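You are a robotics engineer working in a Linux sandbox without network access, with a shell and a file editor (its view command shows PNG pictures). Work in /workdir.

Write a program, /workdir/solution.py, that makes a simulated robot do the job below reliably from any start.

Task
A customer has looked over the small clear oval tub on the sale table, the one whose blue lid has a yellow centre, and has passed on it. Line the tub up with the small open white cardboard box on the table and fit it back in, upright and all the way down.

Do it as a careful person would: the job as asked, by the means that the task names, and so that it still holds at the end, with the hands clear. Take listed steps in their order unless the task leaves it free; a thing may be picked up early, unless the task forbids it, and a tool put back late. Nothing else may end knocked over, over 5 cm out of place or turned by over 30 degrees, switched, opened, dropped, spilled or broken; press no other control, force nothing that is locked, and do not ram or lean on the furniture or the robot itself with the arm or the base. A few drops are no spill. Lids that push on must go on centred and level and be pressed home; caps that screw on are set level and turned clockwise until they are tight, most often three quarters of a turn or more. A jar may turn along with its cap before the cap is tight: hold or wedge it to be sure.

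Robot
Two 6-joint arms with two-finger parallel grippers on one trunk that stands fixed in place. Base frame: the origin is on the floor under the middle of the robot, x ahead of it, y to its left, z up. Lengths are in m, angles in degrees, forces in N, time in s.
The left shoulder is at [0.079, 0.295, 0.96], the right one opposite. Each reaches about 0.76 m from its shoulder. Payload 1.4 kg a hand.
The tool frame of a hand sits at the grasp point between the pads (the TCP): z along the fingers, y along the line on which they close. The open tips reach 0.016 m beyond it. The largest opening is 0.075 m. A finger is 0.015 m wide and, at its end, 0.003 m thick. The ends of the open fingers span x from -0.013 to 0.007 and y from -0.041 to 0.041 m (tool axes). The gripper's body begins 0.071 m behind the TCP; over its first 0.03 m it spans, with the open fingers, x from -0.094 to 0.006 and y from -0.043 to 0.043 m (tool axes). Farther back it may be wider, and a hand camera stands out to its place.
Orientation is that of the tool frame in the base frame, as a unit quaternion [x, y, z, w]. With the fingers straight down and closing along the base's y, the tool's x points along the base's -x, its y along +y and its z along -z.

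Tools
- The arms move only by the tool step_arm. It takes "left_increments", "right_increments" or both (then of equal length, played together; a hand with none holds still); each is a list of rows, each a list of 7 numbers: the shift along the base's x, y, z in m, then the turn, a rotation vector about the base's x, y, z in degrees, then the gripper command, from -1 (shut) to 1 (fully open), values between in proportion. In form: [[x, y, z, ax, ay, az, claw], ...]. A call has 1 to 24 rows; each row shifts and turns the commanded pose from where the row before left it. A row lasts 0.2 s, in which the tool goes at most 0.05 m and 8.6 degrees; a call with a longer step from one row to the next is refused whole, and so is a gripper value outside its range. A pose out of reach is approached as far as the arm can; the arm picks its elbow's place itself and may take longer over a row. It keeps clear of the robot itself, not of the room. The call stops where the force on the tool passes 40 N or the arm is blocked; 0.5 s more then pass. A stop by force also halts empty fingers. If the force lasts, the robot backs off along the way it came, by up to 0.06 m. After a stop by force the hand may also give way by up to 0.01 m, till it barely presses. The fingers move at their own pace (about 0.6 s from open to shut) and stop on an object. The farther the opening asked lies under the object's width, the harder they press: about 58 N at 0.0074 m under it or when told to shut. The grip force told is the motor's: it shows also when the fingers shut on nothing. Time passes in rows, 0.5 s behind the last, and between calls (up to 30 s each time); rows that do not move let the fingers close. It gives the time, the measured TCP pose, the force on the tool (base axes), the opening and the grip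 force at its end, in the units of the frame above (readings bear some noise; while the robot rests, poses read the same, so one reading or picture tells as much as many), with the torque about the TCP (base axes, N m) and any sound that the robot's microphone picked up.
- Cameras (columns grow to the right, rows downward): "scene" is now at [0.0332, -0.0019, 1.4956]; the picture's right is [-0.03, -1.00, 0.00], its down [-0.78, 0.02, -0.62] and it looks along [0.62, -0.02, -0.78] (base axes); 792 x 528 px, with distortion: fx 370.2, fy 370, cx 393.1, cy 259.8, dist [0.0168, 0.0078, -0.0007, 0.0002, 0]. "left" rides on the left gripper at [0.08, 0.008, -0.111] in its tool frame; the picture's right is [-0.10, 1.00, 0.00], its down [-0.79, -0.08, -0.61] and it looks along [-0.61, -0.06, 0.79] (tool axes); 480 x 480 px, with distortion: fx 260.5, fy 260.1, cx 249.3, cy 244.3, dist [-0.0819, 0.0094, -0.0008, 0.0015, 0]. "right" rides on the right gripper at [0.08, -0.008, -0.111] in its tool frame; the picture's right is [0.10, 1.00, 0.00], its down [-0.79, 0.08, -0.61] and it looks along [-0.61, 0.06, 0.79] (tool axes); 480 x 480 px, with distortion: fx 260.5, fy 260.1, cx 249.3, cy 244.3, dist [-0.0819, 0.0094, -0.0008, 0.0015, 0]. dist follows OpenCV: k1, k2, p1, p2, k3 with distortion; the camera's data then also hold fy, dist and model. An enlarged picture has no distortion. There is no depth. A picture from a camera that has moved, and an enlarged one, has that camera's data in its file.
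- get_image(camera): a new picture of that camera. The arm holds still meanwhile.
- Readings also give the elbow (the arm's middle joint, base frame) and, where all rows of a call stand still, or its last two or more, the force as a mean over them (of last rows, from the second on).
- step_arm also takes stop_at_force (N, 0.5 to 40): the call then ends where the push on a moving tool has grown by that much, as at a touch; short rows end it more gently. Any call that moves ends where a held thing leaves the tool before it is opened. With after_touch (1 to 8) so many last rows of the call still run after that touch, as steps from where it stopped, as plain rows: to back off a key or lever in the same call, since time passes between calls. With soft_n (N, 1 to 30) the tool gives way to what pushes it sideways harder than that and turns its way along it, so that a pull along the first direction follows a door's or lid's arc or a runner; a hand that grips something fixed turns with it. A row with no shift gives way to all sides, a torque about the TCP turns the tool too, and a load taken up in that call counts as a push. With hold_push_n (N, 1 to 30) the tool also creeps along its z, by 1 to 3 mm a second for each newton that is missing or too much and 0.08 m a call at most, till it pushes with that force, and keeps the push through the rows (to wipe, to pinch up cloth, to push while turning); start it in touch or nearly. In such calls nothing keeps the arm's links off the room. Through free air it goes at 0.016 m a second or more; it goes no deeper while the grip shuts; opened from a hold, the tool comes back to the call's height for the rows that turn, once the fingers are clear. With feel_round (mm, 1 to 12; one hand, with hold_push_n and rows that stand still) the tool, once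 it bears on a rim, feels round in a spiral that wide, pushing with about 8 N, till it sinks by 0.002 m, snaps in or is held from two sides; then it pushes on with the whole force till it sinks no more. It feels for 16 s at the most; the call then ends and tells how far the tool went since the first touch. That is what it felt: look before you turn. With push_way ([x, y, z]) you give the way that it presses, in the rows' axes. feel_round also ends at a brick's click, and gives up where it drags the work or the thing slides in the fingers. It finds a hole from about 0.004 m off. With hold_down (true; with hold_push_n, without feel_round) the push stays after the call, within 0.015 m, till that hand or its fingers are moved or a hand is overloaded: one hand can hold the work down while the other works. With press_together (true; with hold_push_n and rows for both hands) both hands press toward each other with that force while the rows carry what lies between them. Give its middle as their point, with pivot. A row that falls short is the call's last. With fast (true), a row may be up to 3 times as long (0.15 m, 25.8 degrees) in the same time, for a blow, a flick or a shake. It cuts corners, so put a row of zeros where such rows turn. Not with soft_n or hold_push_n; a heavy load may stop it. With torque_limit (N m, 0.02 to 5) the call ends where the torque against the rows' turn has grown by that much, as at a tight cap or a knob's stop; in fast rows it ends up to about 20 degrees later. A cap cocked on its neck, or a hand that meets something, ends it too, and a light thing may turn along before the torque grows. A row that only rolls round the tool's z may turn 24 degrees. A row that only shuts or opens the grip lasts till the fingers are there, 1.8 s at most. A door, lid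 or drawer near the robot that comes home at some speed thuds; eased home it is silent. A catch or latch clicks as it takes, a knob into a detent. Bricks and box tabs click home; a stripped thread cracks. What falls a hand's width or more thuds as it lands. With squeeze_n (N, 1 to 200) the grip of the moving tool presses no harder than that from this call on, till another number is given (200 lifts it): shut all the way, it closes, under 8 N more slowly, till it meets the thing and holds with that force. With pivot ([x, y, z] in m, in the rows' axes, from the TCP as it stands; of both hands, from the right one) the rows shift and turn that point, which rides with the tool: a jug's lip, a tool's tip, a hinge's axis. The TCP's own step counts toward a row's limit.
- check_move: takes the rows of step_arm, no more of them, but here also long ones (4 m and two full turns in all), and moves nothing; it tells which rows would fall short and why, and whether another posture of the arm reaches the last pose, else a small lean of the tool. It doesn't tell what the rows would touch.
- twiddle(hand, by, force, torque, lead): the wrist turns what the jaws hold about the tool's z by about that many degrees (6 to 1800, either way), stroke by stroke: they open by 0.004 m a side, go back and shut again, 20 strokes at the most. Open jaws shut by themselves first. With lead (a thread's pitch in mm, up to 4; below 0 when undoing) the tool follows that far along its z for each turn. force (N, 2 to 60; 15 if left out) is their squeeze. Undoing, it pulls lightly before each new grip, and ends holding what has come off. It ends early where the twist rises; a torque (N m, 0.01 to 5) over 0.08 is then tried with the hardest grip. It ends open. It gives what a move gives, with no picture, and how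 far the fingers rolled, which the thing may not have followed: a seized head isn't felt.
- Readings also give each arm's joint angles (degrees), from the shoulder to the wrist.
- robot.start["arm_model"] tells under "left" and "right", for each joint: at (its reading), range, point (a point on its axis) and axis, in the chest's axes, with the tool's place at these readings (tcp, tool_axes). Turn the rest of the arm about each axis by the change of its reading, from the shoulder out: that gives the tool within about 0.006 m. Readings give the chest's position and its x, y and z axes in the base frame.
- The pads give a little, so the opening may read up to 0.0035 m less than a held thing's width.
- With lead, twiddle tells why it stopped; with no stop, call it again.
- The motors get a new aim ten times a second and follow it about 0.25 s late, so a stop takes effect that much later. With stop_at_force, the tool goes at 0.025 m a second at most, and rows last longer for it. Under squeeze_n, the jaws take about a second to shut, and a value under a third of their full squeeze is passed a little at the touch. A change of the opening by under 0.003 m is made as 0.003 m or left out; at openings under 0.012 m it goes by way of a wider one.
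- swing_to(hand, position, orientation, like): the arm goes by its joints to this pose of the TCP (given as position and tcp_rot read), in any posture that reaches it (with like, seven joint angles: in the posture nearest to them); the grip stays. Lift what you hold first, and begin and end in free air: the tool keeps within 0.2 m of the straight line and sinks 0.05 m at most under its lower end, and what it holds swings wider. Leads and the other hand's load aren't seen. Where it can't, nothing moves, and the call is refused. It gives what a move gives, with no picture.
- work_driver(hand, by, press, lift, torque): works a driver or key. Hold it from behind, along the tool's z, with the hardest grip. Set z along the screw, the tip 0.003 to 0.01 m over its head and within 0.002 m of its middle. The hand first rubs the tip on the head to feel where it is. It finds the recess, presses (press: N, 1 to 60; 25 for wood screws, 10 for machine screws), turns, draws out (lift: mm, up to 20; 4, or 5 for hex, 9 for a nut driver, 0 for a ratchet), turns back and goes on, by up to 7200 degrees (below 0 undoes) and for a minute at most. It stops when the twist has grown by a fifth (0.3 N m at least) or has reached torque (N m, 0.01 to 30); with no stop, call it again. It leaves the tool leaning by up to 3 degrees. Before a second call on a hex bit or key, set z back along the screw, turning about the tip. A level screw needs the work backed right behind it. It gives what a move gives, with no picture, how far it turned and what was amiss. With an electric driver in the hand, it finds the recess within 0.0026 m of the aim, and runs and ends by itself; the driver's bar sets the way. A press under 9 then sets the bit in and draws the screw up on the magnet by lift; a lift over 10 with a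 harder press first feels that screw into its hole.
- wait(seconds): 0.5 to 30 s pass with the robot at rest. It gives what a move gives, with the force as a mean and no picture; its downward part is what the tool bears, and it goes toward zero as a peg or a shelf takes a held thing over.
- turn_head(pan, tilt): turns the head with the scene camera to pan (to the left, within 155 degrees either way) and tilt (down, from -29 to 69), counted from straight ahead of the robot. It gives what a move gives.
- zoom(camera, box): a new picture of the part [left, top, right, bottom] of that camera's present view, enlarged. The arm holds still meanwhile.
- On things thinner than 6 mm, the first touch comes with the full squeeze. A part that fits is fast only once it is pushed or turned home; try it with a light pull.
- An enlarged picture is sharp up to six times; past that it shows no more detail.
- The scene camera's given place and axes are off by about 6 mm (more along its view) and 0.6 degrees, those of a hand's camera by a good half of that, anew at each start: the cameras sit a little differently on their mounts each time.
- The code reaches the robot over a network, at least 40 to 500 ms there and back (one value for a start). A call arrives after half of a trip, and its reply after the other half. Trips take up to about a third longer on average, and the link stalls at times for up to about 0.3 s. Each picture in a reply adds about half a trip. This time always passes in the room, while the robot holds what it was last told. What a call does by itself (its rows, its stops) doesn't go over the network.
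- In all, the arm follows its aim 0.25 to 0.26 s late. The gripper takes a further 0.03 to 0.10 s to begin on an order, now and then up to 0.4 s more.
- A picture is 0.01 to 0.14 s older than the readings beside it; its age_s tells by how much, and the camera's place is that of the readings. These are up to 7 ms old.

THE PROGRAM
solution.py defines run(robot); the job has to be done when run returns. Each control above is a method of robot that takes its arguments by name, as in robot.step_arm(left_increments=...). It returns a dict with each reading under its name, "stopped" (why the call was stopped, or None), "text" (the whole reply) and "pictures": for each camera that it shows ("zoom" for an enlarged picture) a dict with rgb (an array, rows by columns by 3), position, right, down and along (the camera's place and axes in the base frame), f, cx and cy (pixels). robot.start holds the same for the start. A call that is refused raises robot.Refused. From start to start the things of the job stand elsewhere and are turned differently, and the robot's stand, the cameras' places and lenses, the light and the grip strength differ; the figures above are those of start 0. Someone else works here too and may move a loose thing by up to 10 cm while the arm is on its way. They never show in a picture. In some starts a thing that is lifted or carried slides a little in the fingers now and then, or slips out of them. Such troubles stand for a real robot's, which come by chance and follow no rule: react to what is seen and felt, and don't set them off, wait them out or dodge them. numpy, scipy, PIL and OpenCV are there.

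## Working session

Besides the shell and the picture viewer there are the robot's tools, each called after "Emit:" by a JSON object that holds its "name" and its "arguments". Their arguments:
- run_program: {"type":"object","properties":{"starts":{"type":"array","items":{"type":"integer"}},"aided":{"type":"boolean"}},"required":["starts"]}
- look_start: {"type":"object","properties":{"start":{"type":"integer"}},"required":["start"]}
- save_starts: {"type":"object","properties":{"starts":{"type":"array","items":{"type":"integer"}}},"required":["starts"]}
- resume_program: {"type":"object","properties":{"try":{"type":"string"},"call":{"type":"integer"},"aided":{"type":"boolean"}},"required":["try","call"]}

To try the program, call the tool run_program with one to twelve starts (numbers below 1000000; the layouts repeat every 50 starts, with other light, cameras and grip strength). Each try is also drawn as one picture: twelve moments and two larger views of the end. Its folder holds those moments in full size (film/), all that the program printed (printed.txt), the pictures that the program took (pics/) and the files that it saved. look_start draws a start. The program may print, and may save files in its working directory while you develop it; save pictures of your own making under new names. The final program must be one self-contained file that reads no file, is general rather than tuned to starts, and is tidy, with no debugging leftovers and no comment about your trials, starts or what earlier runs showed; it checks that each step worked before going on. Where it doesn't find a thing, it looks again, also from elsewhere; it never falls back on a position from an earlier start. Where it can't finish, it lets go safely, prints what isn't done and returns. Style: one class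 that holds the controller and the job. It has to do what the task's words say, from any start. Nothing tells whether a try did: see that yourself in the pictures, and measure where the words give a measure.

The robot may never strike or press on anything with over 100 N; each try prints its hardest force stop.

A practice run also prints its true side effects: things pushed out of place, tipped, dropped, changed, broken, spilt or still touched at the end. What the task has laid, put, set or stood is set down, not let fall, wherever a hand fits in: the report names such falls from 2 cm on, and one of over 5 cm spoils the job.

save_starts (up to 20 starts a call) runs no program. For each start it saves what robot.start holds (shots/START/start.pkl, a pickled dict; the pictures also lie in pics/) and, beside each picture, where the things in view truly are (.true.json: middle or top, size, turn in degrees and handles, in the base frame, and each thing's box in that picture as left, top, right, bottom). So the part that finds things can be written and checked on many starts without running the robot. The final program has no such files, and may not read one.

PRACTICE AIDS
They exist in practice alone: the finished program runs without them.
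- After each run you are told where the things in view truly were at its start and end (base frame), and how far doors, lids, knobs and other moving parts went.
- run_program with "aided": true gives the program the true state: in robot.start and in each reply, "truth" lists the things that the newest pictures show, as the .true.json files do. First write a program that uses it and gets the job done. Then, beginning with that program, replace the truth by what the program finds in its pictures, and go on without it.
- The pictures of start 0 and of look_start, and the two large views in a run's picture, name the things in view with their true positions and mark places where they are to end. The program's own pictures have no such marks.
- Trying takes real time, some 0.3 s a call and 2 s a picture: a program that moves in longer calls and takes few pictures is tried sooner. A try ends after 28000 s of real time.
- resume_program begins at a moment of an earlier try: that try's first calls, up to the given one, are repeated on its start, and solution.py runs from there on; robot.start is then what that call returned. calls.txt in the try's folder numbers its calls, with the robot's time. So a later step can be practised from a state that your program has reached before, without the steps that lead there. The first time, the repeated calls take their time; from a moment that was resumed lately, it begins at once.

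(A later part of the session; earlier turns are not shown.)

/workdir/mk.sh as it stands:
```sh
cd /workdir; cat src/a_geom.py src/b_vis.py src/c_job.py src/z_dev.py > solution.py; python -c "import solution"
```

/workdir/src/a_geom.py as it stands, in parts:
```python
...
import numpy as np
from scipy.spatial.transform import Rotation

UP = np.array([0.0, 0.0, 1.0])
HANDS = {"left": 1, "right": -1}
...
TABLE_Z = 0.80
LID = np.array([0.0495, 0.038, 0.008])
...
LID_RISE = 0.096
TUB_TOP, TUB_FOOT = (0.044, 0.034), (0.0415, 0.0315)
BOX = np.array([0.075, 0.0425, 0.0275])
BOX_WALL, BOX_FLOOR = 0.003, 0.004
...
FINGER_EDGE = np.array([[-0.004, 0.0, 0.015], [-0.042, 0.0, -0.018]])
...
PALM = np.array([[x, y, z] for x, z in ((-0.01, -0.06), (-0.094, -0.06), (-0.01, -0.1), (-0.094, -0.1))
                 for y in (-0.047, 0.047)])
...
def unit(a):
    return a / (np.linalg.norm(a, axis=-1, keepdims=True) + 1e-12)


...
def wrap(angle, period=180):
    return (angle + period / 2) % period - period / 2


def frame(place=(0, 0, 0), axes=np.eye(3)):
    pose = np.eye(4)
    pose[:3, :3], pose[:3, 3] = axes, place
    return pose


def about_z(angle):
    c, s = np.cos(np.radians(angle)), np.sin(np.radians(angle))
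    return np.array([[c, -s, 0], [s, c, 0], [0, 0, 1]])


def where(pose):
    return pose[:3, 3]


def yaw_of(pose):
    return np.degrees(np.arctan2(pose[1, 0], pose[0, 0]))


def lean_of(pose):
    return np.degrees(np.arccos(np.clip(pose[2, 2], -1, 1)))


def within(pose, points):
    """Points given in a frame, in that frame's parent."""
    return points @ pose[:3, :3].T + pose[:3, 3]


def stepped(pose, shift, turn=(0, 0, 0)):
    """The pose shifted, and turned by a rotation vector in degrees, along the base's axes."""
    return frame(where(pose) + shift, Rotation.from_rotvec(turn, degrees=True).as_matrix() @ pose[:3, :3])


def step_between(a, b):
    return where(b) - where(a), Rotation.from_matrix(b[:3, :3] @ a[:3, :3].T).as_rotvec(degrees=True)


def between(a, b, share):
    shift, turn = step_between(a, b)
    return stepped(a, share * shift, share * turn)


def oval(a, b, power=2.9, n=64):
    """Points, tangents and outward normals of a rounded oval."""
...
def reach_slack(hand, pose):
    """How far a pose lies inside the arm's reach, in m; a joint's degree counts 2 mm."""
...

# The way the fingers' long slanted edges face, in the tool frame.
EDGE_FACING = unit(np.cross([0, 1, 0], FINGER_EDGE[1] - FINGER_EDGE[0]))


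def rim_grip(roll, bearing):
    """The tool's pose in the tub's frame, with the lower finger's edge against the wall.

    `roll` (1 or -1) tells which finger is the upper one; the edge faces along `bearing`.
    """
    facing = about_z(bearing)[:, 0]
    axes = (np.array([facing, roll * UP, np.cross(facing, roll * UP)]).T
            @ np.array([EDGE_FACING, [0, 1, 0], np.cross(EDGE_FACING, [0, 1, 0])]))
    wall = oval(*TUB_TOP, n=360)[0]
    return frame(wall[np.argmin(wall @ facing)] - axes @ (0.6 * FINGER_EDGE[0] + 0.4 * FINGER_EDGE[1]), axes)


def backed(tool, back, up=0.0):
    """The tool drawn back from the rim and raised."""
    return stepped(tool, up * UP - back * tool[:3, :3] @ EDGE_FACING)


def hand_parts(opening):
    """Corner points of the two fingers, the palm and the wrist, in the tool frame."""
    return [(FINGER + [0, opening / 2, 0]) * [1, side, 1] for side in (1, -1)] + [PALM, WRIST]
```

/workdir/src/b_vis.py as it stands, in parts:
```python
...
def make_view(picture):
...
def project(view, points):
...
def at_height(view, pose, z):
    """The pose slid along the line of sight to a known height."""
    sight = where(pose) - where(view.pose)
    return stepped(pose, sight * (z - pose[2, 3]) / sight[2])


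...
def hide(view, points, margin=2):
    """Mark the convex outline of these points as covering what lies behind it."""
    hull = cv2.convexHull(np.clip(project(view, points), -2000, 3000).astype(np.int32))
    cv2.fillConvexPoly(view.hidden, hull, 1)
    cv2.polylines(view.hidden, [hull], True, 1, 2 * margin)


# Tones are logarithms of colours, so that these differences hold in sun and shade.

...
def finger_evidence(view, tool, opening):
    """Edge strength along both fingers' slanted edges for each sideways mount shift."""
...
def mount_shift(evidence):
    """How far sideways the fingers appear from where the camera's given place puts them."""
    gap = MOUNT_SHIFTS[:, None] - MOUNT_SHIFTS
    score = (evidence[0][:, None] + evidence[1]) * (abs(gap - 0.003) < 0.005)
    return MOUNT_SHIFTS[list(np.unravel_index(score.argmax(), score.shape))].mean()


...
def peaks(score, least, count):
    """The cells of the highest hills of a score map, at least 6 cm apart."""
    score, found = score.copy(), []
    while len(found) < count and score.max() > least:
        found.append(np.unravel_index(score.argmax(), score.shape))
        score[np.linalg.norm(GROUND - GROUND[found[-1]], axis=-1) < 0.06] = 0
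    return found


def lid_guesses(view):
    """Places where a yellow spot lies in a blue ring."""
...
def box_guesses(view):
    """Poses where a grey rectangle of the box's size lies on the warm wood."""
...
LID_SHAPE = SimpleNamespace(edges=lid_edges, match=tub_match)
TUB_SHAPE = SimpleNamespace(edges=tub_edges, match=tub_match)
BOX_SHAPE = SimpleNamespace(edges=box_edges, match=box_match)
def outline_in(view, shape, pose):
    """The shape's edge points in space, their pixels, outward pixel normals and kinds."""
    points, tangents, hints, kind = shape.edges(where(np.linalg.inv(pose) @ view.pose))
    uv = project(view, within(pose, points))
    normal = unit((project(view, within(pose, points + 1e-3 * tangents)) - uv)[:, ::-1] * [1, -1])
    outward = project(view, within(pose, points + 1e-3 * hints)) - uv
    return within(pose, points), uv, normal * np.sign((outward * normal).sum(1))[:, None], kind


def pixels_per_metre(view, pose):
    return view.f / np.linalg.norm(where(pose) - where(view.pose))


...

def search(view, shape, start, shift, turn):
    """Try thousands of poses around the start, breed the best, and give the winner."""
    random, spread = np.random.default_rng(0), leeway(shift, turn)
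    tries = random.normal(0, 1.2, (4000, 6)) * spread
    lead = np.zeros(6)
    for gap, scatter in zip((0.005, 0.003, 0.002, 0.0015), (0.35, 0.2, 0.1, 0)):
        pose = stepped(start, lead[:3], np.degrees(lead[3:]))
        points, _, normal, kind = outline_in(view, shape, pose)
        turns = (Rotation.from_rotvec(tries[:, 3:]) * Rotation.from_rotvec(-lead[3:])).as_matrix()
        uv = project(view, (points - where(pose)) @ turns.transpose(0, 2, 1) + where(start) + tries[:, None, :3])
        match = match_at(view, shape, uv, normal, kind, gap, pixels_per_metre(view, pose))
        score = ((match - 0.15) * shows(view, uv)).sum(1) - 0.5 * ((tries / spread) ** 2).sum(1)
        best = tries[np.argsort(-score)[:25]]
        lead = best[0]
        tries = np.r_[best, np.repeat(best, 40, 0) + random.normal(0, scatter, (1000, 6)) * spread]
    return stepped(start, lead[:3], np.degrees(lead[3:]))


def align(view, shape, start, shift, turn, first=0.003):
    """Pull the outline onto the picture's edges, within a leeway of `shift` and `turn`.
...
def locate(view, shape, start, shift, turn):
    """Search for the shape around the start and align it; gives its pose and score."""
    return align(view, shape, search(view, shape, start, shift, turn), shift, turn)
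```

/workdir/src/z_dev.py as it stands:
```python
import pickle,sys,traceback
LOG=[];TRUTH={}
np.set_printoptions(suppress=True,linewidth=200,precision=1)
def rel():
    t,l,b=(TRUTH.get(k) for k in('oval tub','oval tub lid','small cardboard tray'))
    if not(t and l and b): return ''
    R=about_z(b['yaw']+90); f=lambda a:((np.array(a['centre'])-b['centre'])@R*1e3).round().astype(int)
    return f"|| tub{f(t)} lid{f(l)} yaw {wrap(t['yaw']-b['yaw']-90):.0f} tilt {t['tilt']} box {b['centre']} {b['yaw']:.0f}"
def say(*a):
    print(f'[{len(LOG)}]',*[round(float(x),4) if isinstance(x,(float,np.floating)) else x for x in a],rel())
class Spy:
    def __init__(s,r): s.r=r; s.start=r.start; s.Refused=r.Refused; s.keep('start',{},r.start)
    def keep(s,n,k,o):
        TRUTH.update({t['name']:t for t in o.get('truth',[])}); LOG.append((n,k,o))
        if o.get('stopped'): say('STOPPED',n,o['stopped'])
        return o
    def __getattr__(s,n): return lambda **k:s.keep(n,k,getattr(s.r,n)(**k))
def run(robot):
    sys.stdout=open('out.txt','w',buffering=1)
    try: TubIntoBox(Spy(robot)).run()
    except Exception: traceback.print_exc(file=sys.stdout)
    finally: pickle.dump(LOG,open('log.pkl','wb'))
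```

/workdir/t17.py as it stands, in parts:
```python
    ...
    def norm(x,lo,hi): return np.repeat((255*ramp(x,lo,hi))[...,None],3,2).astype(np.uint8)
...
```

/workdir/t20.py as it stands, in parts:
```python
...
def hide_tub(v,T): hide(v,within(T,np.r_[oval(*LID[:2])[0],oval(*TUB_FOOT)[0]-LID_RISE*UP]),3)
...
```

```bash
cd /workdir && python - <<'E'
s=open('src/b_vis.py').read()
s=s.replace('''def search(view, shape, start, shift, turn):''','''def search(view, shape, start, shift, turn, seed):''').replace("np.random.default_rng(0), leeway","np.random.default_rng(seed), leeway")
s=s.replace('''    """Search for the shape around the start and align it; gives its pose and score."""
    return align(view, shape, search(view, shape, start, shift, turn), shift, turn)
''','''    """The best of three searches for the shape around the start: its pose and score."""
    found = (search(view, shape, start, shift, turn, seed) for seed in range(3))
    return max((align(view, shape, pose, shift, turn) for pose in found), key=lambda fit: fit[1])
''')
s=s.replace('''# Tones are''','''def hide_tub(view, tub):
    hide(view, within(tub, np.r_[oval(*LID[:2])[0] + LID[2] * UP, oval(*TUB_FOOT)[0] - LID_RISE * UP]), 3)


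# Tones are''')
open('src/b_vis.py','w').write(s)
s=open('src/a_geom.py').read()
s=s.replace("(0.6 * FINGER_EDGE[0] + 0.4 * FINGER_EDGE[1])","TOUCH").replace('''# The way the fingers' long slanted edges face, in the tool frame.
EDGE_FACING = unit(np.cross([0, 1, 0], FINGER_EDGE[1] - FINGER_EDGE[0]))
''','''# The way the fingers' long slanted edges face, and their point that meets the tub.
EDGE_FACING = unit(np.cross([0, 1, 0], FINGER_EDGE[1] - FINGER_EDGE[0]))
TOUCH = 0.65 * FINGER_EDGE[0] + 0.35 * FINGER_EDGE[1]
''')
s=s.replace('''def between(a, b, share):''','''def apart(a, b, distance, angle):
    shift, turn = step_between(a, b)
    return np.linalg.norm(shift) > distance or np.linalg.norm(turn) > angle


def levelled(pose):
    return frame(where(pose), about_z(yaw_of(pose)))


def between(a, b, share):''')
s=s.replace("from scipy.spatial","from numpy.linalg import inv, norm\nfrom scipy.spatial")
open('src/a_geom.py','w').write(s)
E
cat > src/c_job.py <<'E'
# ---------------------------------------------------------------- planning

HOVER, ENTRY = 0.08, 0.064
STAND_OFF = 0.025
GAPE, RELEASE, PINCH = 0.038, 0.034, 30
FINGERS_DOWN = np.diag([-1.0, 1, -1])
PARK = {"left": frame([0.25, 0.45, 1.02], FINGERS_DOWN), "right": frame([0.27, -0.38, 1.02], FINGERS_DOWN)}


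def look_pose(tool):
    """Where the hand's camera sees the lid from above, clear of the fingers."""
    return stepped(backed(tool, 0.02, 0.12), -0.03 * tool[:3, 2])


def seat_in(box, flip, height=0.0):
    """The tub's pose when it is lined up with the box, this high over its floor."""
    return box @ frame((BOX_FLOOR + LID_RISE - BOX[2] + height) * UP, about_z(flip))


def is_seated(tub, box):
    off = inv(seat_in(box, 0)) @ tub
    return (abs(where(off)) < [0.036, 0.014, 0.015]).all() and abs(wrap(yaw_of(off))) < 9 and lean_of(off) < 6


def box_gap(tool, box):
    """How far the hand's low parts stay from the box, seen from above."""
    low = np.concatenate([np.linspace([-0.01, 0, z], [-0.094, 0, z], 5) for z in (-0.05, -0.075, -0.1)])
    return (abs(within(inv(box) @ tool, low)[:, :2]) - BOX[:2]).max(1).min()


def rate_carry(hand, pick, put):
    """The least reach to spare on the way from one grip pose to the other."""
    ways = [put, backed(put, STAND_OFF)]
    ways += [stepped(between(pick, put, share), HOVER * UP) for share in np.linspace(0, 1, 6)]
    return min(reach_slack(hand, pose) for pose in ways)


def plan_move(tub, box):
    """Choose the hand, the place on the rim and the way round that leave the most room."""
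    plans = []
    for hand, roll, bearing in product(HANDS, (1, -1), range(0, 360, 10)):
        grip = rim_grip(roll, bearing)
        pick = tub @ grip
        slack = min(reach_slack(hand, pose) for pose in (pick, backed(pick, STAND_OFF), look_pose(pick)))
        if slack < 0.005:
            continue
        clear = min(box_gap(backed(pick, back), box) for back in (0, STAND_OFF))
        for flip in (0, 180):
            put = seat_in(box, flip) @ grip
            spare = min(slack, rate_carry(hand, pick, put))
            beyond = max(within(pose, PALM)[:, 0].max() - (pose @ inv(grip))[0, 3] for pose in (pick, put))
            merit = (min(spare, 0.03) + 0.1 * spare + 0.003 * np.cos(np.radians(4 * bearing))
                     - max(0.02 - clear, 0) - 0.2 * max(beyond - 0.02, 0))
            if spare > 0.005:
                plans.append(SimpleNamespace(hand=hand, grip=grip, flip=flip, merit=merit, info=(roll, bearing, spare, clear, beyond)))
    return max(plans, key=lambda plan: plan.merit, default=None)


# ---------------------------------------------------------------- the job

class Setback(Exception):
    """A step did not work out."""


class TubIntoBox:
    def __init__(self, robot):
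        self.robot = robot
        self.now = dict(robot.start)
        self.arms = {}
        for self.hand in HANDS:
            view = make_view(robot.start["pictures"][self.hand])
            self.arms[self.hand] = SimpleNamespace(
                claw=1.0, twist=np.eye(4), mount=inv(self.read) @ view.pose,
                evidence=finger_evidence(view, self.read, self.opening))
        self.held = None
        self.taken_from = None

    # ------------------------------------------------------------ the working hand

    @property
    def arm(self):
        return self.arms[self.hand]

    @property
    def opening(self):
        return self.now[self.hand + "_grip_width"]

    @property
    def read(self):
        axes = Rotation.from_quat(self.now[self.hand + "_tcp_rot"]).as_matrix()
        return frame(self.now[self.hand + "_position"], axes)

    @property
    def tool(self):
        """The read pose, with the lean taken out that the hand's camera has shown."""
        return self.read @ self.arm.twist

    def take_reply(self, reply):
        self.now.update(reply)
        if self.held is not None and self.opening < 0.008:
            self.held = None
            raise Setback("the tub slipped out of the fingers")
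        if reply["stopped"]:
            raise Setback(f"the arm stopped: {reply['stopped']}")

    def step(self, shift, turn, pace=0.03, **options):
        count = int(np.ceil(max(norm(shift) / pace, norm(turn) / (250 * pace), 1)))
        row = [*(np.r_[shift, turn] / count).tolist(), self.arm.claw]
        for done in range(0, count, 24):
            rows = {self.hand + "_increments": [row] * min(24, count - done)}
            self.take_reply(self.robot.step_arm(**rows, **options))

    def move(self, goal, pace=0.03):
        self.step(*step_between(self.tool, goal), pace)

    def creep(self, goal, stride=0.012):
        """Go in a straight line, taking out the arm's sag at every stride."""
        start = self.tool
        count = int(np.ceil(norm(where(goal) - where(start)) / stride))
        for i in range(count):
            self.move(between(start, goal, (i + 1) / count), 0.005)

    def settle(self, goal, near=0.0015):
        """Trim the pose by the readings, asking for more where friction holds the arm."""
        gain = 1
        for _ in range(10):
            before = self.tool
            if not apart(before, goal, near, 700 * near):
                return
            shift, turn = step_between(before, goal)
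            self.step(shift * max(1, min(gain, 0.005 / norm(shift))), turn, 0.005)
            gain = 2 * gain if (where(self.tool) - where(before)) @ shift < 0.3 * shift @ shift else 1
        if apart(self.tool, goal, 0.008, 5):
            raise Setback("the hand does not get where it should")

    def swing(self, goal):
        read = goal @ inv(self.arm.twist)
        self.take_reply(self.robot.swing_to(hand=self.hand, position=where(read).tolist(),
                                            orientation=Rotation.from_matrix(read[:3, :3]).as_quat().tolist()))

    def set_fingers(self, opening):
        self.arm.claw = opening / 0.0375 - 1
        self.step(np.zeros(3), np.zeros(3), squeeze_n=PINCH)

    # ------------------------------------------------------------ finding the things

    def picture(self, camera):
        return make_view(self.robot.get_image(camera=camera)["pictures"][camera])

    def close_up(self, camera, view, point):
        half = np.minimum(0.13 * pixels_per_metre(view, point) / view.size[1], 0.5) * view.size
        middle = np.clip(project(view, where(point)), half, view.size - half)
        part = np.r_[middle - half, middle + half].round().astype(int).tolist()
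        return make_view(self.robot.zoom(camera=camera, box=part)["pictures"]["zoom"])

    def find_tub(self, camera, whole):
        for guess in lid_guesses(whole):
            view = self.close_up(camera, whole, guess)
            fits = [align(view, LID_SHAPE, guess @ frame(axes=about_z(yaw)), 0.02, [2, 2, 20], 0.005)
                    for yaw in range(0, 180, 30)]
            pose, score = max(fits, key=lambda fit: fit[1])
            say('scene tub', score, where(pose) * 1e3, yaw_of(pose), lean_of(pose))
            if score > 0.7:
                return levelled(at_height(view, pose, TABLE_Z + LID_RISE))

    def find_box(self, camera, whole, tub):
        for guess in box_guesses(whole):
            view = self.close_up(camera, whole, guess)
            if tub is not None:
                hide_tub(view, tub)
            pose, score = locate(view, BOX_SHAPE, guess, [0.02, 0.02, 0.003], [0.4, 0.4, 10])
            say('scene box', score, where(pose) * 1e3, yaw_of(pose))
            if score > 0.6:
                return levelled(at_height(view, pose, TABLE_Z + BOX[2]))

    def survey(self):
        """Find the tub and the box, turning the head until both show."""
        for pan, tilt in ((0, 50), (25, 55), (-25, 55), (0, 40), (0, 65)):
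            self.now.update(self.robot.turn_head(pan=pan, tilt=tilt))
            whole = self.picture("scene")
            tub = self.find_tub("scene", whole)
            box = self.find_box("scene", whole, tub)
            if tub is not None and box is not None:
                return tub, box
        raise Setback("the tub and the box are not both to be seen")

    # ------------------------------------------------------------ measuring with the hand's camera

    def hand_view(self):
        view = self.picture(self.hand)
        read = view.pose @ inv(self.arm.mount)
        if self.opening > 0.03:
            self.arm.evidence += finger_evidence(view, read, self.opening)
        view.tool = read @ self.arm.twist
        view.pose = view.tool @ frame([0, -mount_shift(self.arm.evidence), 0]) @ self.arm.mount
        for part in hand_parts(self.opening):
            hide(view, within(view.tool, part), 4)
        return view

    def level_by(self, view, thing):
        """Correct the hand's lean by a thing that stands level; gives that thing's pose."""
        true = stepped(view.tool, np.zeros(3), np.degrees(np.cross(thing[:3, 2], UP)))
        self.arm.twist = self.arm.twist @ inv(view.tool) @ true
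        return true @ inv(view.tool) @ thing

    def sight_lid(self, guess):
        view = self.hand_view()
        lid, score = locate(view, LID_SHAPE, guess, 0.02, 4)
        say('look', score, (where(lid) - where(guess)) * 1e3, step_between(guess, lid)[1])
        if score < 0.7 or abs(wrap(yaw_of(lid) - yaw_of(guess))) > 15:
            raise Setback("the tub is not where it was")
        return self.level_by(view, lid)

    def track_tub(self, guess):
        tub, score = align(self.hand_view(), TUB_SHAPE, guess, 0.005, [1, 1, 3], 0.004)
        say('track', score, (where(tub) - where(guess)) * 1e3, step_between(guess, tub)[1])
        if score < 0.45:
            raise Setback("the tub is not in front of the fingers")
        return tub

    def check_hold(self):
        """Measure how the tub sits in the fingers; gives the view with the tub masked."""
        view = self.hand_view()
        tub, score = locate(view, TUB_SHAPE, view.tool @ self.held, 0.003, 2)
        d = step_between(view.tool @ self.held, tub); say('hold', score, d[0] * 1e3, d[1], self.opening)
        if score > 0.45:
            self.held = inv(view.tool) @ tub
        hide_tub(view, view.tool @ self.held)
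        return view

    def sight_box(self, view, guess, shift, turn):
        box, score = locate(view, BOX_SHAPE, guess, shift, turn)
        d = step_between(guess, box); say('box', score, d[0] * 1e3, d[1])
        if score < 0.55:
            raise Setback("the box is not where it was")
        return self.level_by(view, box)

    # ------------------------------------------------------------ the steps

    def approach(self, tub, grip):
        """Bring the open fingers level with the rim; gives the tub's pose as the hand sees it."""
        self.set_fingers(GAPE)
        self.swing(stepped(look_pose(tub @ grip), 0.05 * UP))
        for _ in range(2):
            self.move(look_pose(tub @ grip))
            tub = self.sight_lid(tub)
        self.move(backed(tub @ grip, STAND_OFF, 0.06))
        self.track_tub(tub)
        self.creep(backed(tub @ grip, STAND_OFF), 0.02)
        self.settle(backed(tub @ grip, STAND_OFF), 0.002)
        return self.track_tub(tub)

    def pinch(self, tub, grip):
        """Edge forward until the lower finger nudges the tub, then shut on the rim."""
        facing = (tub @ grip)[:3, :3] @ EDGE_FACING
        line = first = None
        for gap in np.arange(0.009, -0.02, -0.003):
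            if line is None:
                line = levelled(tub) @ grip
            goal = backed(line, gap, within(tub @ grip, TOUCH)[2] - within(line, TOUCH)[2])
            self.creep(goal, 0.008)
            self.settle(goal, 0.0012)
            tub = self.track_tub(tub)
            first = tub if first is None else first
            pushed = (where(tub) - where(first)) @ facing
            say('gap', gap, 'pushed', pushed * 1e3)
            if pushed > 0.0035:
                self.set_fingers(0)
                say('shut', self.opening)
                if 0.012 < self.opening < 0.02:
                    self.held = inv(self.tool) @ self.track_tub(tub)
                    self.taken_from = levelled(self.tool @ self.held)
                    return
                self.set_fingers(GAPE)
                first = tub
        raise Setback("the fingers do not catch the rim")

    def lift(self):
        self.creep(stepped(self.tool, HOVER * UP), 0.03)
        self.check_hold()

    def line_up(self, box, flip):
        """Bring the tub just over the box's opening; gives the box's pose as the hand sees it."""
        self.move(seat_in(box, flip, HOVER) @ inv(self.held), 0.02)
        self.settle(seat_in(box, flip, HOVER) @ inv(self.held), 0.003)
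        box = self.sight_box(self.check_hold(), box, 0.014, 2.5)
        for _ in range(5):
            goal = seat_in(box, flip, ENTRY) @ inv(self.held)
            self.creep(stepped(goal, max(self.tool[2, 3] - goal[2, 3], 0) * UP))
            self.settle(goal)
            box = self.sight_box(self.check_hold(), box, 0.004, 1.5)
            off = inv(seat_in(box, flip, ENTRY)) @ self.tool @ self.held @ frame(-LID_RISE * UP)
            say('off', (where(off) + LID_RISE * UP) * 1e3, yaw_of(off), lean_of(off))
            if (abs(where(off) + LID_RISE * UP) < [0.008, 0.0025, 0.005]).all() and abs(yaw_of(off)) < 2.5:
                return box
        raise Setback("the tub does not line up with the box")

    def lower(self, box, flip):
        """Let the tub down to the box's floor; tells whether it went in freely."""
        held = self.held
        for height in (0.042, 0.02, 0):
            self.creep(seat_in(box, flip, height) @ inv(held))
            self.settle(seat_in(box, flip, height) @ inv(held))
            view = self.check_hold()
            if apart(held, self.held, 0.005, 4):
                return False
            seen, score = align(view, BOX_SHAPE, box, 0.003, 1)
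            say('lower', height, score, (where(seen) - where(box)) * 1e3)
            if score > 0.55:
                box = stepped(box, (seen[2, 3] - box[2, 3]) * UP)
        return True

    def put_in(self, box, flip):
        for _ in range(3):
            box = self.line_up(box, flip)
            if self.lower(box, flip):
                self.held = None
                return
            self.creep(stepped(self.tool, (seat_in(box, flip, HOVER)[2, 3] - self.tool[2, 3]) * UP))
        raise Setback("the tub catches on the box")

    def put_back(self):
        """Stand the held tub on the spot that it was taken from."""
        down = self.taken_from @ inv(self.held)
        self.creep(stepped(self.tool, (down[2, 3] + HOVER - self.tool[2, 3]) * UP), 0.03)
        self.move(stepped(down, HOVER * UP), 0.02)
        self.creep(down)
        self.settle(down)
        self.held = None

    def withdraw(self):
        """Let go of the tub where it stands and take the hand out of the way."""
        if self.held is not None:
            self.put_back()
        if self.opening < RELEASE - 0.005:
            self.set_fingers(RELEASE)
        tool = self.tool
        if tool[2, 3] < 1.0:
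            self.creep(backed(tool, STAND_OFF))
            self.move(backed(tool, STAND_OFF, 0.06))
            self.move(stepped(look_pose(tool), (1.07 - look_pose(tool)[2, 3]) * UP))
        self.swing(PARK[self.hand])

    def transfer(self, tub, box):
        plan = plan_move(tub, box)
        if plan is None:
            raise Setback("no hand reaches both the tub and the box")
        say('plan', plan.hand, plan.flip, np.round(np.array(plan.info) * [1, 1, 1e3, 1e3, 1e3]))
        self.hand = plan.hand
        try:
            seen = self.approach(tub, plan.grip)
            self.pinch(seen, plan.grip)
            self.lift()
            self.put_in(stepped(box, where(seen) - where(tub), (yaw_of(seen) - yaw_of(tub)) * UP), plan.flip)
        except (Setback, self.robot.Refused) as trouble:
            print(f"Starting over: {trouble}.")
        self.withdraw()

    def run(self):
        try:
            for self.hand in HANDS:
                self.move(PARK[self.hand])
            for tries_left in range(5, -1, -1):
                tub, box = self.survey()
                if is_seated(tub, box):
                    say('end')
                    print("Done: the tub stands lined up in the box.")
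                    return
                if tries_left:
                    self.transfer(tub, box)
            print("Not done: the tub does not stand in the box.")
        except (Setback, self.robot.Refused) as trouble:
            print(f"Not done: {trouble}.")


E
sed -i 's/np\.linalg\.inv(/inv(/g; s/np\.linalg\.norm(/norm(/g' src/a_geom.py src/b_vis.py && sh mk.sh && python -c "import solution"
```

```text
(no output)
```

Emit:
{"name": "run_program", "arguments": {"starts": [7,8,9,5], "aided": true}}

```text
start 7: the program ran to its end; ended at 148 s after 122 calls; force stops 0; side effects: none; picture: runs/012_start7/film.png
truly, at the start (base frame, m): oval tub middle [0.508, 0.266, 0.85], turned -109.0 degrees; white box top [0.526, -0.023, 0.804], turned -85.0 degrees; oval tub lid middle [0.508, 0.266, 0.896], turned -109.0 degrees; small cardboard tray middle [0.526, -0.023, 0.827], turned -85.0 degrees
truly, at the end (base frame, m): oval tub middle [0.525, -0.021, 0.854], turned -171.0 degrees; white box top [0.526, -0.023, 0.804], turned -85.0 degrees
truly, parts that move: kitchen scale tare button slides from 0 (shut) to 2 (open) mm: -0 at the start, -0 to -0 on the way, -0 at the end; pepper-labeled shaker flap turns from 0 (shut) to 120 (open) degrees: -0 at the start, -0 to -0 on the way, -0 at the end; salt-labeled shaker flap turns from 0 (shut) to 120 (open) degrees: -0 at the start, -0 to -0 on the way, -0 at the end; scale power switch slides from 0 (shut) to 8 (open) mm: 0 at the start, 0 to 0 on the way, 0 at the end

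start 8: the program ran to its end; ended at 121 s after 111 calls; force stops 0; side effects: none; picture: runs/012_start8/film.png
truly, at the start (base frame, m): oval tub middle [0.588, 0.094, 0.85], turned -76.0 degrees; small cardboard tray middle [0.609, -0.193, 0.827], turned -166.0 degrees; oval tub lid middle [0.588, 0.094, 0.896], turned -76.0 degrees
truly, at the end (base frame, m): oval tub middle [0.609, -0.199, 0.854], turned -81.0 degrees; oval tub lid middle [0.609, -0.199, 0.9], turned -81.0 degrees; small cardboard tray middle [0.609, -0.193, 0.827], turned -166.0 degrees
truly, parts that move: pepper-labeled shaker flap turns from 0 (shut) to 120 (open) degrees: -0 at the start, -0 to -0 on the way, -0 at the end; salt-labeled shaker flap turns from 0 (shut) to 120 (open) degrees: -0 at the start, -0 to -0 on the way, -0 at the end; kitchen scale tare button slides from 0 (shut) to 2 (open) mm: -0 at the start, -0 to -0 on the way, -0 at the end; scale power switch slides from 0 (shut) to 8 (open) mm: 0 at the start, 0 to 0 on the way, 0 at the end

start 9: the program ran to its end; ended at 97 s after 101 calls; force stops 0; side effects: none; picture: runs/012_start9/film.png
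truly, at the start (base frame, m): oval tub middle [0.682, 0.056, 0.85], turned -80.0 degrees; white box top [0.544, -0.098, 0.804], turned -174.0 degrees; small cardboard tray middle [0.544, -0.098, 0.827], turned -174.0 degrees; oval tub lid middle [0.682, 0.056, 0.896], turned -80.0 degrees
truly, at the end (base frame, m): oval tub middle [0.558, -0.093, 0.854], turned -89.0 degrees; white box top [0.555, -0.097, 0.804], turned -173.0 degrees; oval tub lid middle [0.558, -0.093, 0.9], turned -89.0 degrees
truly, parts that move: pepper-labeled shaker flap turns from 0 (shut) to 120 (open) degrees: -0 at the start, -0 to -0 on the way, -0 at the end; salt-labeled shaker flap turns from 0 (shut) to 120 (open) degrees: -0 at the start, -0 to -0 on the way, -0 at the end; dial turns from 0 (shut) to 355 (open) degrees: 0 at the start, 0 to 0 on the way, 0 at the end; kitchen scale tare button slides from 0 (shut) to 2 (open) mm: -0 at the start, -0 to -0 on the way, -0 at the end; scale power switch slides from 0 (shut) to 8 (open) mm: 0 at the start, 0 to 0 on the way, 0 at the end

start 5: the program ran to its end; ended at 80 s after 86 calls; force stops 0; side effects: none; picture: runs/012_start5/film.png
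truly, at the start (base frame, m): oval tub middle [0.635, 0.224, 0.85], turned -123.0 degrees; small cardboard tray middle [0.581, -0.208, 0.827], turned -28.0 degrees
truly, at the end (base frame, m): oval tub middle [0.581, -0.208, 0.854], turned -118.0 degrees; white box top [0.581, -0.208, 0.804], turned -28.0 degrees; oval tub lid middle [0.581, -0.208, 0.9], turned -118.0 degrees; small cardboard tray middle [0.581, -0.208, 0.827], turned -28.0 degrees
truly, parts that move: kitchen scale tare button slides from 0 (shut) to 2 (open) mm: -0 at the start, -0 to -0 on the way, -0 at the end; pepper-labeled shaker flap turns from 0 (shut) to 120 (open) degrees: -0 at the start, -0 to -0 on the way, -0 at the end; salt-labeled shaker flap turns from 0 (shut) to 120 (open) degrees: -0 at the start, -0 to -0 on the way, -0 at the end; scale power switch slides from 0 (shut) to 8 (open) mm: 0 at the start, 0 to 0 on the way, 0 at the end
```

```bash
cd /workdir && for s in 7 8 9; do echo == $s; cut -c1-150 runs/012_start$s/out.txt | sed 's/box \[0.*//'; done
```

```text
== 7
[6] scene tub 0.9834 [514.7 253.  905.5] 70.7068 0.985 || tub[  7 289  23] lid[  7 289  69] yaw 66 tilt 0 
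[7] scene box 0.9035 [535.6 -33.9 830.7] 4.1975 || tub[  7 289  23] lid[  7 289  69] yaw 66 tilt 0 
[7] plan right 0 [  1. 300.  23. 100. -17.] || tub[  7 289  23] lid[  7 289  69] yaw 66 tilt 0 
[11] look 0.9955 [-35.4  13.8  28.8] [ 4.3 -1.7  1.4] || tub[  7 289  23] lid[  7 289  69] yaw 66 tilt 0 
[13] look 0.9688 [-3.2  1.   2.7] [ 0.   0.2 -0.7] || tub[  7 289  23] lid[  7 289  69] yaw 66 tilt 0 
[15] track 0.9062 [ 4.   1.2 -3. ] [ 0.5 -0.9  2. ] || tub[  7 289  23] lid[  7 289  69] yaw 66 tilt 0 
[20] track 0.751 [ 3.7  1.5 -1.1] [ 0.3 -0.3 -1.9] || tub[  7 289  23] lid[  7 289  69] yaw 66 tilt 0 
[26] track 0.7935 [ 2.6 -0.9 -0.5] [0.3 0.3 0.7] || tub[  7 289  23] lid[  7 289  69] yaw 66 tilt 0 
[26] gap 0.009 pushed 0.0 || tub[  7 289  23] lid[  7 289  69] yaw 66 tilt 0 
[31] track 0.806 [0.3 0.2 0.5] [-0.3  0.1 -0.9] || tub[  7 289  23] lid[  7 289  69] yaw 66 tilt 0 
[31] gap 0.006 pushed 0.2917 || tub[  7 289  23] lid[  7 289  69] yaw 66 tilt 0 
[36] track 0.7902 [-0.4  0.  -0.5] [0.3 0.  0.4] || tub[  7 289  23] lid[  7 289  69] yaw 66 tilt 0 
[36] gap 0.003 pushed -0.1213 || tub[  7 289  23] lid[  7 289  69] yaw 66 tilt 0 
[40] track 0.7283 [ 0.1 -0.2 -0.1] [-0.  -0.2  0.4] || tub[  7 289  23] lid[  7 289  69] yaw 66 tilt 0 
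[40] gap -0.0 pushed -0.0219 || tub[  7 289  23] lid[  7 289  69] yaw 66 tilt 0 
[42] track 0.6964 [-0.3 -0.3  0.3] [-0.2 -0.2 -0.2] || tub[  7 289  23] lid[  7 289  69] yaw 66 tilt 0 
[42] gap -0.003 pushed -0.336 || tub[  7 289  23] lid[  7 289  69] yaw 66 tilt 0 
[46] track 0.7712 [-0.5  1.3 -0.1] [0.3 0.3 0.2] || tub[  7 289  23] lid[  7 289  69] yaw 66 tilt 0 
[46] gap -0.006 pushed -0.5884 || tub[  7 289  23] lid[  7 289  69] yaw 66 tilt 0 
[49] track 0.7742 [ 1.6 -0.9 -0. ] [-0.1 -0.2 -0.5] || tub[  8 289  23] lid[  8 289  69] yaw 66 tilt 0 
[49] gap -0.009 pushed 0.8973 || tub[  8 289  23] lid[  8 289  69] yaw 66 tilt 0 
[52] track 0.7693 [4.3 0.9 0.5] [0.1 0.1 0.5] || tub[ 12 290  23] lid[ 12 290  69] yaw 67 tilt 0 
[52] gap -0.012 pushed 5.2813 || tub[ 12 290  23] lid[ 12 290  69] yaw 67 tilt 0 
[53] shut 0.0152 || tub[ 12 290  23] lid[ 12 290  69] yaw 67 tilt 0 
[54] track 0.7745 [-0.7 -0.3 -0. ] [-0.3 -0.5  0.2] || tub[ 12 290  23] lid[ 12 290  69] yaw 67 tilt 0 
[58] hold 0.6953 [-1.4 -1.3 -0.7] [ 1.1 -1.6  2. ] 0.0152 || tub[ 13 289 103] lid[ 13 289 149] yaw 67 tilt 0 
[62] hold 0.8958 [0.7 2.1 0.8] [-0.7  1.1 -0.5] 0.0152 || tub[ -8  -8 118] lid[ -7  -6 164] yaw -2 tilt 4 
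[62] box 0.8211 [  1.   19.4 -12. ] [4.2 1.9 1.9] || tub[ -8  -8 118] lid[ -7  -6 164] yaw -2 tilt 4 
[66] hold 0.7727 [-1.2  0.4 -0.2] [-0.5 -1.   1. ] 0.0152 || tub[-2  3 91] lid[ -2   1 137] yaw 0 tilt 2 
[66] box 0.747 [ 1.1 -0.8  0.6] [-0.2 -0.2  0.4] || tub[-2  3 91] lid[ -2   1 137] yaw 0 tilt 2 
[66] off [0.4 1.8 0.1] 0.5937 1.0139 || tub[-2  3 91] lid[ -2   1 137] yaw 0 tilt 2 
[71] hold 0.818 [ 1.9 -1.1  0.1] [ 0.7  1.3 -1.6] 0.0152 || tub[-1  1 68] lid[  0   0 114] yaw 0 tilt 2 
[71] lower 0.042 0.5923 [ 0.5 -0.8  0.1] || tub[-1  1 68] lid[  0   0 114] yaw 0 tilt 2 
[74] hold 0.6059 [-2.6  1.9 -1. ] [ 1.4 -0.2 -1.7] 0.0152 || tub[-2  0 47] lid[ 0 -1 93] yaw 0 tilt 2 
[74] lower 0.02 0.5346 [-0.2 -0.5  0.2] || tub[-2  0 47] lid[ 0 -1 93] yaw 0 tilt 2 
[82] hold 0.5225 [-0.1  0.4  0. ] [ 0.2  0.3 -1.5] 0.0152 || tub[ 0  0 28] lid[ 1 -1 74] yaw 0 tilt 2 
[92] hold 0.7017 [ 3.1 -1.1  1.2] [-1.7  0.4  1.4] 0.0152 || tub[  0  -2 106] lid[  1  -1 152] yaw 5 tilt 1 
[92] box 0.8013 [ 0.6 -0.9  2. ] [-0.3 -0.5 -0.3] || tub[  0  -2 106] lid[  1  -1 152] yaw 5 tilt 1 
[96] hold 0.7069 [-0.7 -0.1 -0.1] [-0.2 -0.6  1.2] 0.0152 || tub[ 0  0 92] lid[ -1  -1 138] yaw 3 tilt 1 
[96] box 0.7814 [-2.2  1.7 -1.3] [0.2 0.2 0.5] || tub[ 0  0 92] lid[ -1  -1 138] yaw 3 tilt 1 
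[96] off [ 2.9 -0.8  1.3] 0.56 0.929 || tub[ 0  0 92] lid[ -1  -1 138] yaw 3 tilt 1 
[100] hold 0.7622 [-0.1 -0.3  0.1] [-0.  -0.2  0.5] 0.0152 || tub[-3  1 69] lid[ -3   0 115] yaw 2 tilt 1 
[100] lower 0.042 0.6278 [ 0.6 -0.4 -0.7] || tub[-3  1 69] lid[ -3   0 115] yaw 2 tilt 1 
[104] hold 0.5764 [ 0.3 -0.2 -1.1] [ 1.5  1.  -0.9] 0.0152 || tub[-3  2 46] lid[-3  1 92] yaw 2 tilt 1 
[104] lower 0.02 0.445 [ 1.5 -1.9  0.9] || tub[-3  2 46] lid[-3  1 92] yaw 2 tilt 1 
[110] hold 0.3921 [-1.2  1.3  1. ] [-0.8  2.2  0. ] 0.0152 || tub[-2  3 28] lid[-3  1 74] yaw 2 tilt 2 
[110] lower 0 0.3669 [ 1.4 -3.2 -0.1] || tub[-2  3 28] lid[-3  1 74] yaw 2 tilt 2 
[120] scene tub 0.9647 [527.8 -30.8 910.7] -171.487 0.6497 || tub[-1  2 27] lid[-1  2 73] yaw 4 tilt 0 
[121] scene box 0.1236 [772.6 118.2 825.6] -1.4419 || tub[-1  2 27] lid[-1  2 73] yaw 4 tilt 0 
[122] scene box 0.3225 [834.1 195.2 838.9] -1.0709 || tub[-1  2 27] lid[-1  2 73] yaw 4 tilt 0 
[123] scene box 0.8366 [538.6 -35.  826.6] 3.9515 || tub[-1  2 27] lid[-1  2 73] yaw 4 tilt 0 
[123] end || tub[-1  2 27] lid[-1  2 73] yaw 4 tilt 0 
Done: the tub stands lined up in the box.
== 8
[6] scene tub 0.9871 [584.7  95.7 891.7] 103.8095 0.9429 || tub[-284   49   23] lid[-284   49   69] yaw 0 tilt 0 
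[7] scene box 0.9347 [ 613.2 -192.2  816.9] 104.4222 || tub[-284   49   23] lid[-284   49   69] yaw 0 tilt 0 
[7] plan right 0 [ -1. 350.  27.  68. -32.] || tub[-284   49   23] lid[-284   49   69] yaw 0 tilt 0 
[11] look 1.0 [ 4.7 -7.2 -7.7] [ 1.7  5.2 -1.5] || tub[-284   49   23] lid[-284   49   69] yaw 0 tilt 0 
[13] look 1.0 [ 0.9 -1.5 -0. ] [-0.2  0.3 -0.1] || tub[-284   49   23] lid[-284   49   69] yaw 0 tilt 0 
[15] track 0.9487 [-1.7  8.8 -1.1] [1.2 0.5 1. ] || tub[-284   49   23] lid[-284   49   69] yaw 0 tilt 0 
[19] track 0.9124 [-3.3 12.5 -2.4] [-1.1 -0.1  4.7] || tub[-284   49   23] lid[-284   49   69] yaw 0 tilt 0 
[33] track 0.882 [-1.6 -1.1  0.3] [ 0.3 -0.   4.7] || tub[-284   49   23] lid[-284   49   69] yaw 0 tilt 0 
[33] gap 0.009 pushed 0.0 || tub[-284   49   23] lid[-284   49   69] yaw 0 tilt 0 
[38] track 0.8803 [ 0.3 -0.7  0.1] [ 0.3  0.  -0.4] || tub[-284   49   23] lid[-284   49   69] yaw 0 tilt 0 
[38] gap 0.006 pushed -0.6824 || tub[-284   49   23] lid[-284   49   69] yaw 0 tilt 0 
[50] track 0.8666 [ 0.2  0.6 -0.8] [-0.4 -0.   1.2] || tub[-284   49   23] lid[-284   49   69] yaw 0 tilt 0 
[50] gap 0.003 pushed -0.1142 || tub[-284   49   23] lid[-284   49   69] yaw 0 tilt 0 
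[55] track 0.8833 [-0.4 -1.3  1.2] [ 0.9  0.  -1.8] || tub[-285   49   23] lid[-285   49   69] yaw 0 tilt 0 
[55] gap -0.0 pushed -1.3467 || tub[-285   49   23] lid[-285   49   69] yaw 0 tilt 0 
[58] track 0.8619 [-0.8  2.3 -0.5] [-0.3 -0.1  0.4] || tub[-285   49   23] lid[-285   49   69] yaw 0 tilt 0 
[58] gap -0.003 pushed 0.9963 || tub[-285   49   23] lid[-285   49   69] yaw 0 tilt 0 
[61] track 0.8572 [-1.   2.1 -0. ] [0.  0.1 0.7] || tub[-287   49   23] lid[-287   49   69] yaw 0 tilt 0 
[61] gap -0.006 pushed 3.1856 || tub[-287   49   23] lid[-287   49   69] yaw 0 tilt 0 
[64] track 0.8885 [-1.8  4.1  0.6] [0.1 0.1 0.1] || tub[-292   48   23] lid[-292   48   69] yaw 1 tilt 0 
[64] gap -0.009 pushed 7.5149 || tub[-292   48   23] lid[-292   48   69] yaw 1 tilt 0 
[65] shut 0.0152 || tub[-293   48   23] lid[-292   48   69] yaw 1 tilt 0 
[66] track 0.9303 [ 0.8 -0.2  0.7] [ 0.8  0.4 -2.3] || tub[-293   48   23] lid[-292   48   69] yaw 1 tilt 0 
[70] hold 0.9807 [ 0.5 -2.1  0.8] [ 1.5 -0.1 -0.3] 0.0152 || tub[-294   49  102] lid[-294   49  148] yaw 1 tilt 0 
[74] hold 0.9311 [ 0.6 -0.5  0.5] [-0.3  0.1 -2.2] 0.0152 || tub[ -8   2 103] lid[-10   2 149] yaw 0 tilt 3 
[74] box 0.9605 [-1.6  0.1 -1.9] [-1.2 -2.3 -4.5] || tub[ -8   2 103] lid[-10   2 149] yaw 0 tilt 3 
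[83] hold 0.7762 [-0.6 -0.1 -0.2] [ 0.1 -0.1  2.5] 0.0152 || tub[-10  -3  88] lid[-13  -4 134] yaw -3 tilt 4 
[83] box 0.7685 [ 1.5 -2.5  0.3] [ 1.2 -0.2 -0.2] || tub[-10  -3  88] lid[-13  -4 134] yaw -3 tilt 4 
[83] off [3.2 0.3 0.2] 2.5341 1.197 || tub[-10  -3  88] lid[-13  -4 134] yaw -3 tilt 4 
[89] hold 0.7714 [-0.1 -0.1 -0. ] [ 0.  -0.   0.1] 0.0152 || tub[-6 -3 87] lid[ -8  -4 133] yaw -6 tilt 4 
[89] box 0.923 [ 0.9 -8.4  1.6] [1.2 2.4 0.5] || tub[-6 -3 87] lid[ -8  -4 133] yaw -6 tilt 4 
[89] off [ 8.9  0.5 -3.4] -0.5357 3.0037 || tub[-6 -3 87] lid[ -8  -4 133] yaw -6 tilt 4 
[92] hold 0.7713 [ 0.1  0.8 -0.4] [-0.4  0.   0. ] 0.0152 || tub[ 3  0 91] lid[  1   1 137] yaw -5 tilt 2 
[92] box 0.9338 [-0.  -0.6  0.4] [ 0.6  0.  -0.1] || tub[ 3  0 91] lid[  1   1 137] yaw -5 tilt 2 
[92] off [ 1.2 -1.  -0.8] 0.2143 1.1789 || tub[ 3  0 91] lid[  1   1 137] yaw -5 tilt 2 
[95] hold 0.6538 [-0.1  0.  -0.1] [ 0.1 -0.2  0.1] 0.0152 || tub[ 5  0 70] lid[  5   0 116] yaw -5 tilt 0 
[95] lower 0.042 0.9039 [ 0.1  1.1 -0.1] || tub[ 5  0 70] lid[  5   0 116] yaw -5 tilt 0 
[98] hold 0.6485 [-0.1  0.  -0.1] [ 0.5 -0.1  0.7] 0.0152 || tub[ 5  0 46] lid[ 5  0 92] yaw -5 tilt 0 
[98] lower 0.02 0.7574 [0.1 1.3 0.3] || tub[ 5  0 46] lid[ 5  0 92] yaw -5 tilt 0 
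[101] hold 0.5472 [-0.1  1.8 -0.1] [0.5 0.  2.1] 0.0152 || tub[ 6 -1 27] lid[ 5 -1 73] yaw -5 tilt 0 
[101] lower 0 0.8379 [0.1 1.3 0. ] || tub[ 6 -1 27] lid[ 5 -1 73] yaw -5 tilt 0 
[111] scene tub 0.9884 [ 605.1 -194.2  897.9] -80.5006 0.883 || tub[ 6 -1 27] lid[ 6 -1 73] yaw -5 tilt 0 
[112] scene box 0.9036 [ 613.  -192.   817.5] 104.3334 || tub[ 6 -1 27] lid[ 6 -1 73] yaw -5 tilt 0 
[112] end || tub[ 6 -1 27] lid[ 6 -1 73] yaw -5 tilt 0 
Done: the tub stands lined up in the box.
== 9
[6] scene tub 1.0 [673.8  62.1 894.6] 100.3714 0.2107 || tub[-139  153   23] lid[-139  153   69] yaw 4 tilt 0 
[7] scene box 0.886 [541.1 -92.7 821.6] 96.3071 || tub[-139  153   23] lid[-139  153   69] yaw 4 tilt 0 
[7] plan left 0 [ -1. 280.  29.  53. -56.] || tub[-139  153   23] lid[-139  153   69] yaw 4 tilt 0 
[11] look 0.9687 [  3.9 -10.4   3.4] [-1.7  0.1 -1.4] || tub[-139  153   23] lid[-139  153   69] yaw 4 tilt 0 
[13] look 0.9922 [-0.1 -0.8  0.8] [ 0.3 -0.5  1.2] || tub[-139  153   23] lid[-139  153   69] yaw 4 tilt 0 
[15] track 0.9094 [ 1.4 -2.3  0.1] [ 1.2 -0.6 -0.4] || tub[-139  153   23] lid[-139  153   69] yaw 4 tilt 0 
[21] track 0.8359 [ 1.8 -0.1  0.2] [-0.2  0.1 -2.7] || tub[-139  153   23] lid[-139  153   69] yaw 4 tilt 0 
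[29] track 0.7791 [0.4 2.1 0.3] [-0.  -0.1 -0.4] || tub[-139  153   23] lid[-139  153   69] yaw 4 tilt 0 
[29] gap 0.009 pushed 0.0 || tub[-139  153   23] lid[-139  153   69] yaw 4 tilt 0 
[32] track 0.7845 [0.5 0.4 0.2] [ 0.3  0.4 -0.7] || tub[-139  153   23] lid[-139  153   69] yaw 4 tilt 0 
[32] gap 0.006 pushed 0.612 || tub[-139  153   23] lid[-139  153   69] yaw 4 tilt 0 
[37] track 0.7634 [-0.  -0.2 -0.4] [-0.3  0.  -0.4] || tub[-139  153   23] lid[-139  153   69] yaw 4 tilt 0 
[37] gap 0.003 pushed 0.5121 || tub[-139  153   23] lid[-139  153   69] yaw 4 tilt 0 
[39] track 0.8011 [ 0.8  0.6 -0.6] [-0.1  0.1 -0.3] || tub[-139  153   23] lid[-139  153   69] yaw 4 tilt 0 
[39] gap -0.0 pushed 1.4411 || tub[-139  153   23] lid[-139  153   69] yaw 4 tilt 0 
[42] track 0.7734 [-0.9 -0.5  0.2] [ 0.  -0.4 -0.3] || tub[-139  153   23] lid[-139  153   69] yaw 4 tilt 0 
[42] gap -0.003 pushed 0.4421 || tub[-139  153   23] lid[-139  153   69] yaw 4 tilt 0 
[44] track 0.7893 [ 0.3 -0.3  0. ] [0.3 0.3 1. ] || tub[-139  153   23] lid[-139  153   69] yaw 4 tilt 0 
[44] gap -0.006 pushed 0.6955 || tub[-139  153   23] lid[-139  153   69] yaw 4 tilt 0 
[50] track 0.7925 [1.7 1.2 0.4] [-0.1 -0.2  1.6] || tub[-139  155   23] lid[-139  155   69] yaw 6 tilt 0 
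[50] gap -0.009 pushed 2.6792 || tub[-139  155   23] lid[-139  155   69] yaw 6 tilt 0 
[56] track 0.7685 [ 1.5 -1.7  0. ] [ 1.4 -0.2  4.9] || tub[-139  157   23] lid[-139  157   69] yaw 9 tilt 0 
[56] gap -0.012 pushed 3.6066 || tub[-139  157   23] lid[-139  157   69] yaw 9 tilt 0 
[57] shut 0.0153 || tub[-139  158   23] lid[-139  157   69] yaw 9 tilt 0 
[58] track 0.8143 [ 0.1  0.5 -0.4] [ 0.  -0.8  2.1] || tub[-139  158   23] lid[-139  157   69] yaw 9 tilt 0 
[62] hold 0.795 [-0.7  1.7 -0.4] [-0.3 -0.   0.1] 0.0153 || tub[-140  160  102] lid[-140  160  148] yaw 9 tilt 0 
[64] hold 0.6957 [-1.4 -0.4  0.1] [ 0.1 -0.2 -1.4] 0.0153 || tub[  3   4 107] lid[  4   5 153] yaw -3 tilt 0 
[64] box 0.7123 [ 0.1 -0.6  2.5] [-0.9  5.6  2.6] || tub[  3   4 107] lid[  4   5 153] yaw -3 tilt 0 
[71] hold 0.7571 [-2.6  0.1  0.8] [ 0.1 -2.2  1.7] 0.0153 || tub[ 2 14 91] lid[  1  19 137] yaw 1 tilt 6 
[71] box 0.6782 [-1.4  0.6 -1.4] [ 0.8  0.2 -0.4] || tub[ 2 14 91] lid[  1  19 137] yaw 1 tilt 6 
[71] off [-0.  -2.3  1.6] 2.1833 2.4452 || tub[ 2 14 91] lid[  1  19 137] yaw 1 tilt 6 
[74] hold 0.9038 [-0.8  0.   0.2] [-0.  -0.4  0.6] 0.0153 || tub[ 3 12 67] lid[  3  19 113] yaw -1 tilt 9 
[74] lower 0.042 0.5791 [-0.8  0.2 -1.2] || tub[ 3 12 67] lid[  3  19 113] yaw -1 tilt 9 
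[78] hold 0.3809 [ 7.  -0.4  9.7] [-0.3 -2.3 -0.6] 0.0153 || tub[ 3 10 45] lid[ 4 17 90] yaw -1 tilt 9 
[78] lower 0.02 0.3797 [0.8 0.9 2.4] || tub[ 3 10 45] lid[ 4 17 90] yaw -1 tilt 9 
[91] hold 0.3266 [-3.2  0.5 -0.1] [-0.1 -0.4  1.2] 0.0153 || tub[ 3  7 30] lid[ 3 13 76] yaw -2 tilt 8 
[91] lower 0 0.5696 [-1.1 -1.5 -2.3] || tub[ 3  7 30] lid[ 3 13 76] yaw -2 tilt 8 
[101] scene tub 0.9992 [550.1 -87.  900. ] 91.195 0.3373 || tub[-4  3 27] lid[-4  3 73] yaw -6 tilt 0 
[102] scene box 0.8332 [551.8 -91.1 822.1] 96.8497 || tub[-4  3 27] lid[-4  3 73] yaw -6 tilt 0 
[102] end || tub[-4  3 27] lid[-4  3 73] yaw -6 tilt 0 
Done: the tub stands lined up in the box.
```

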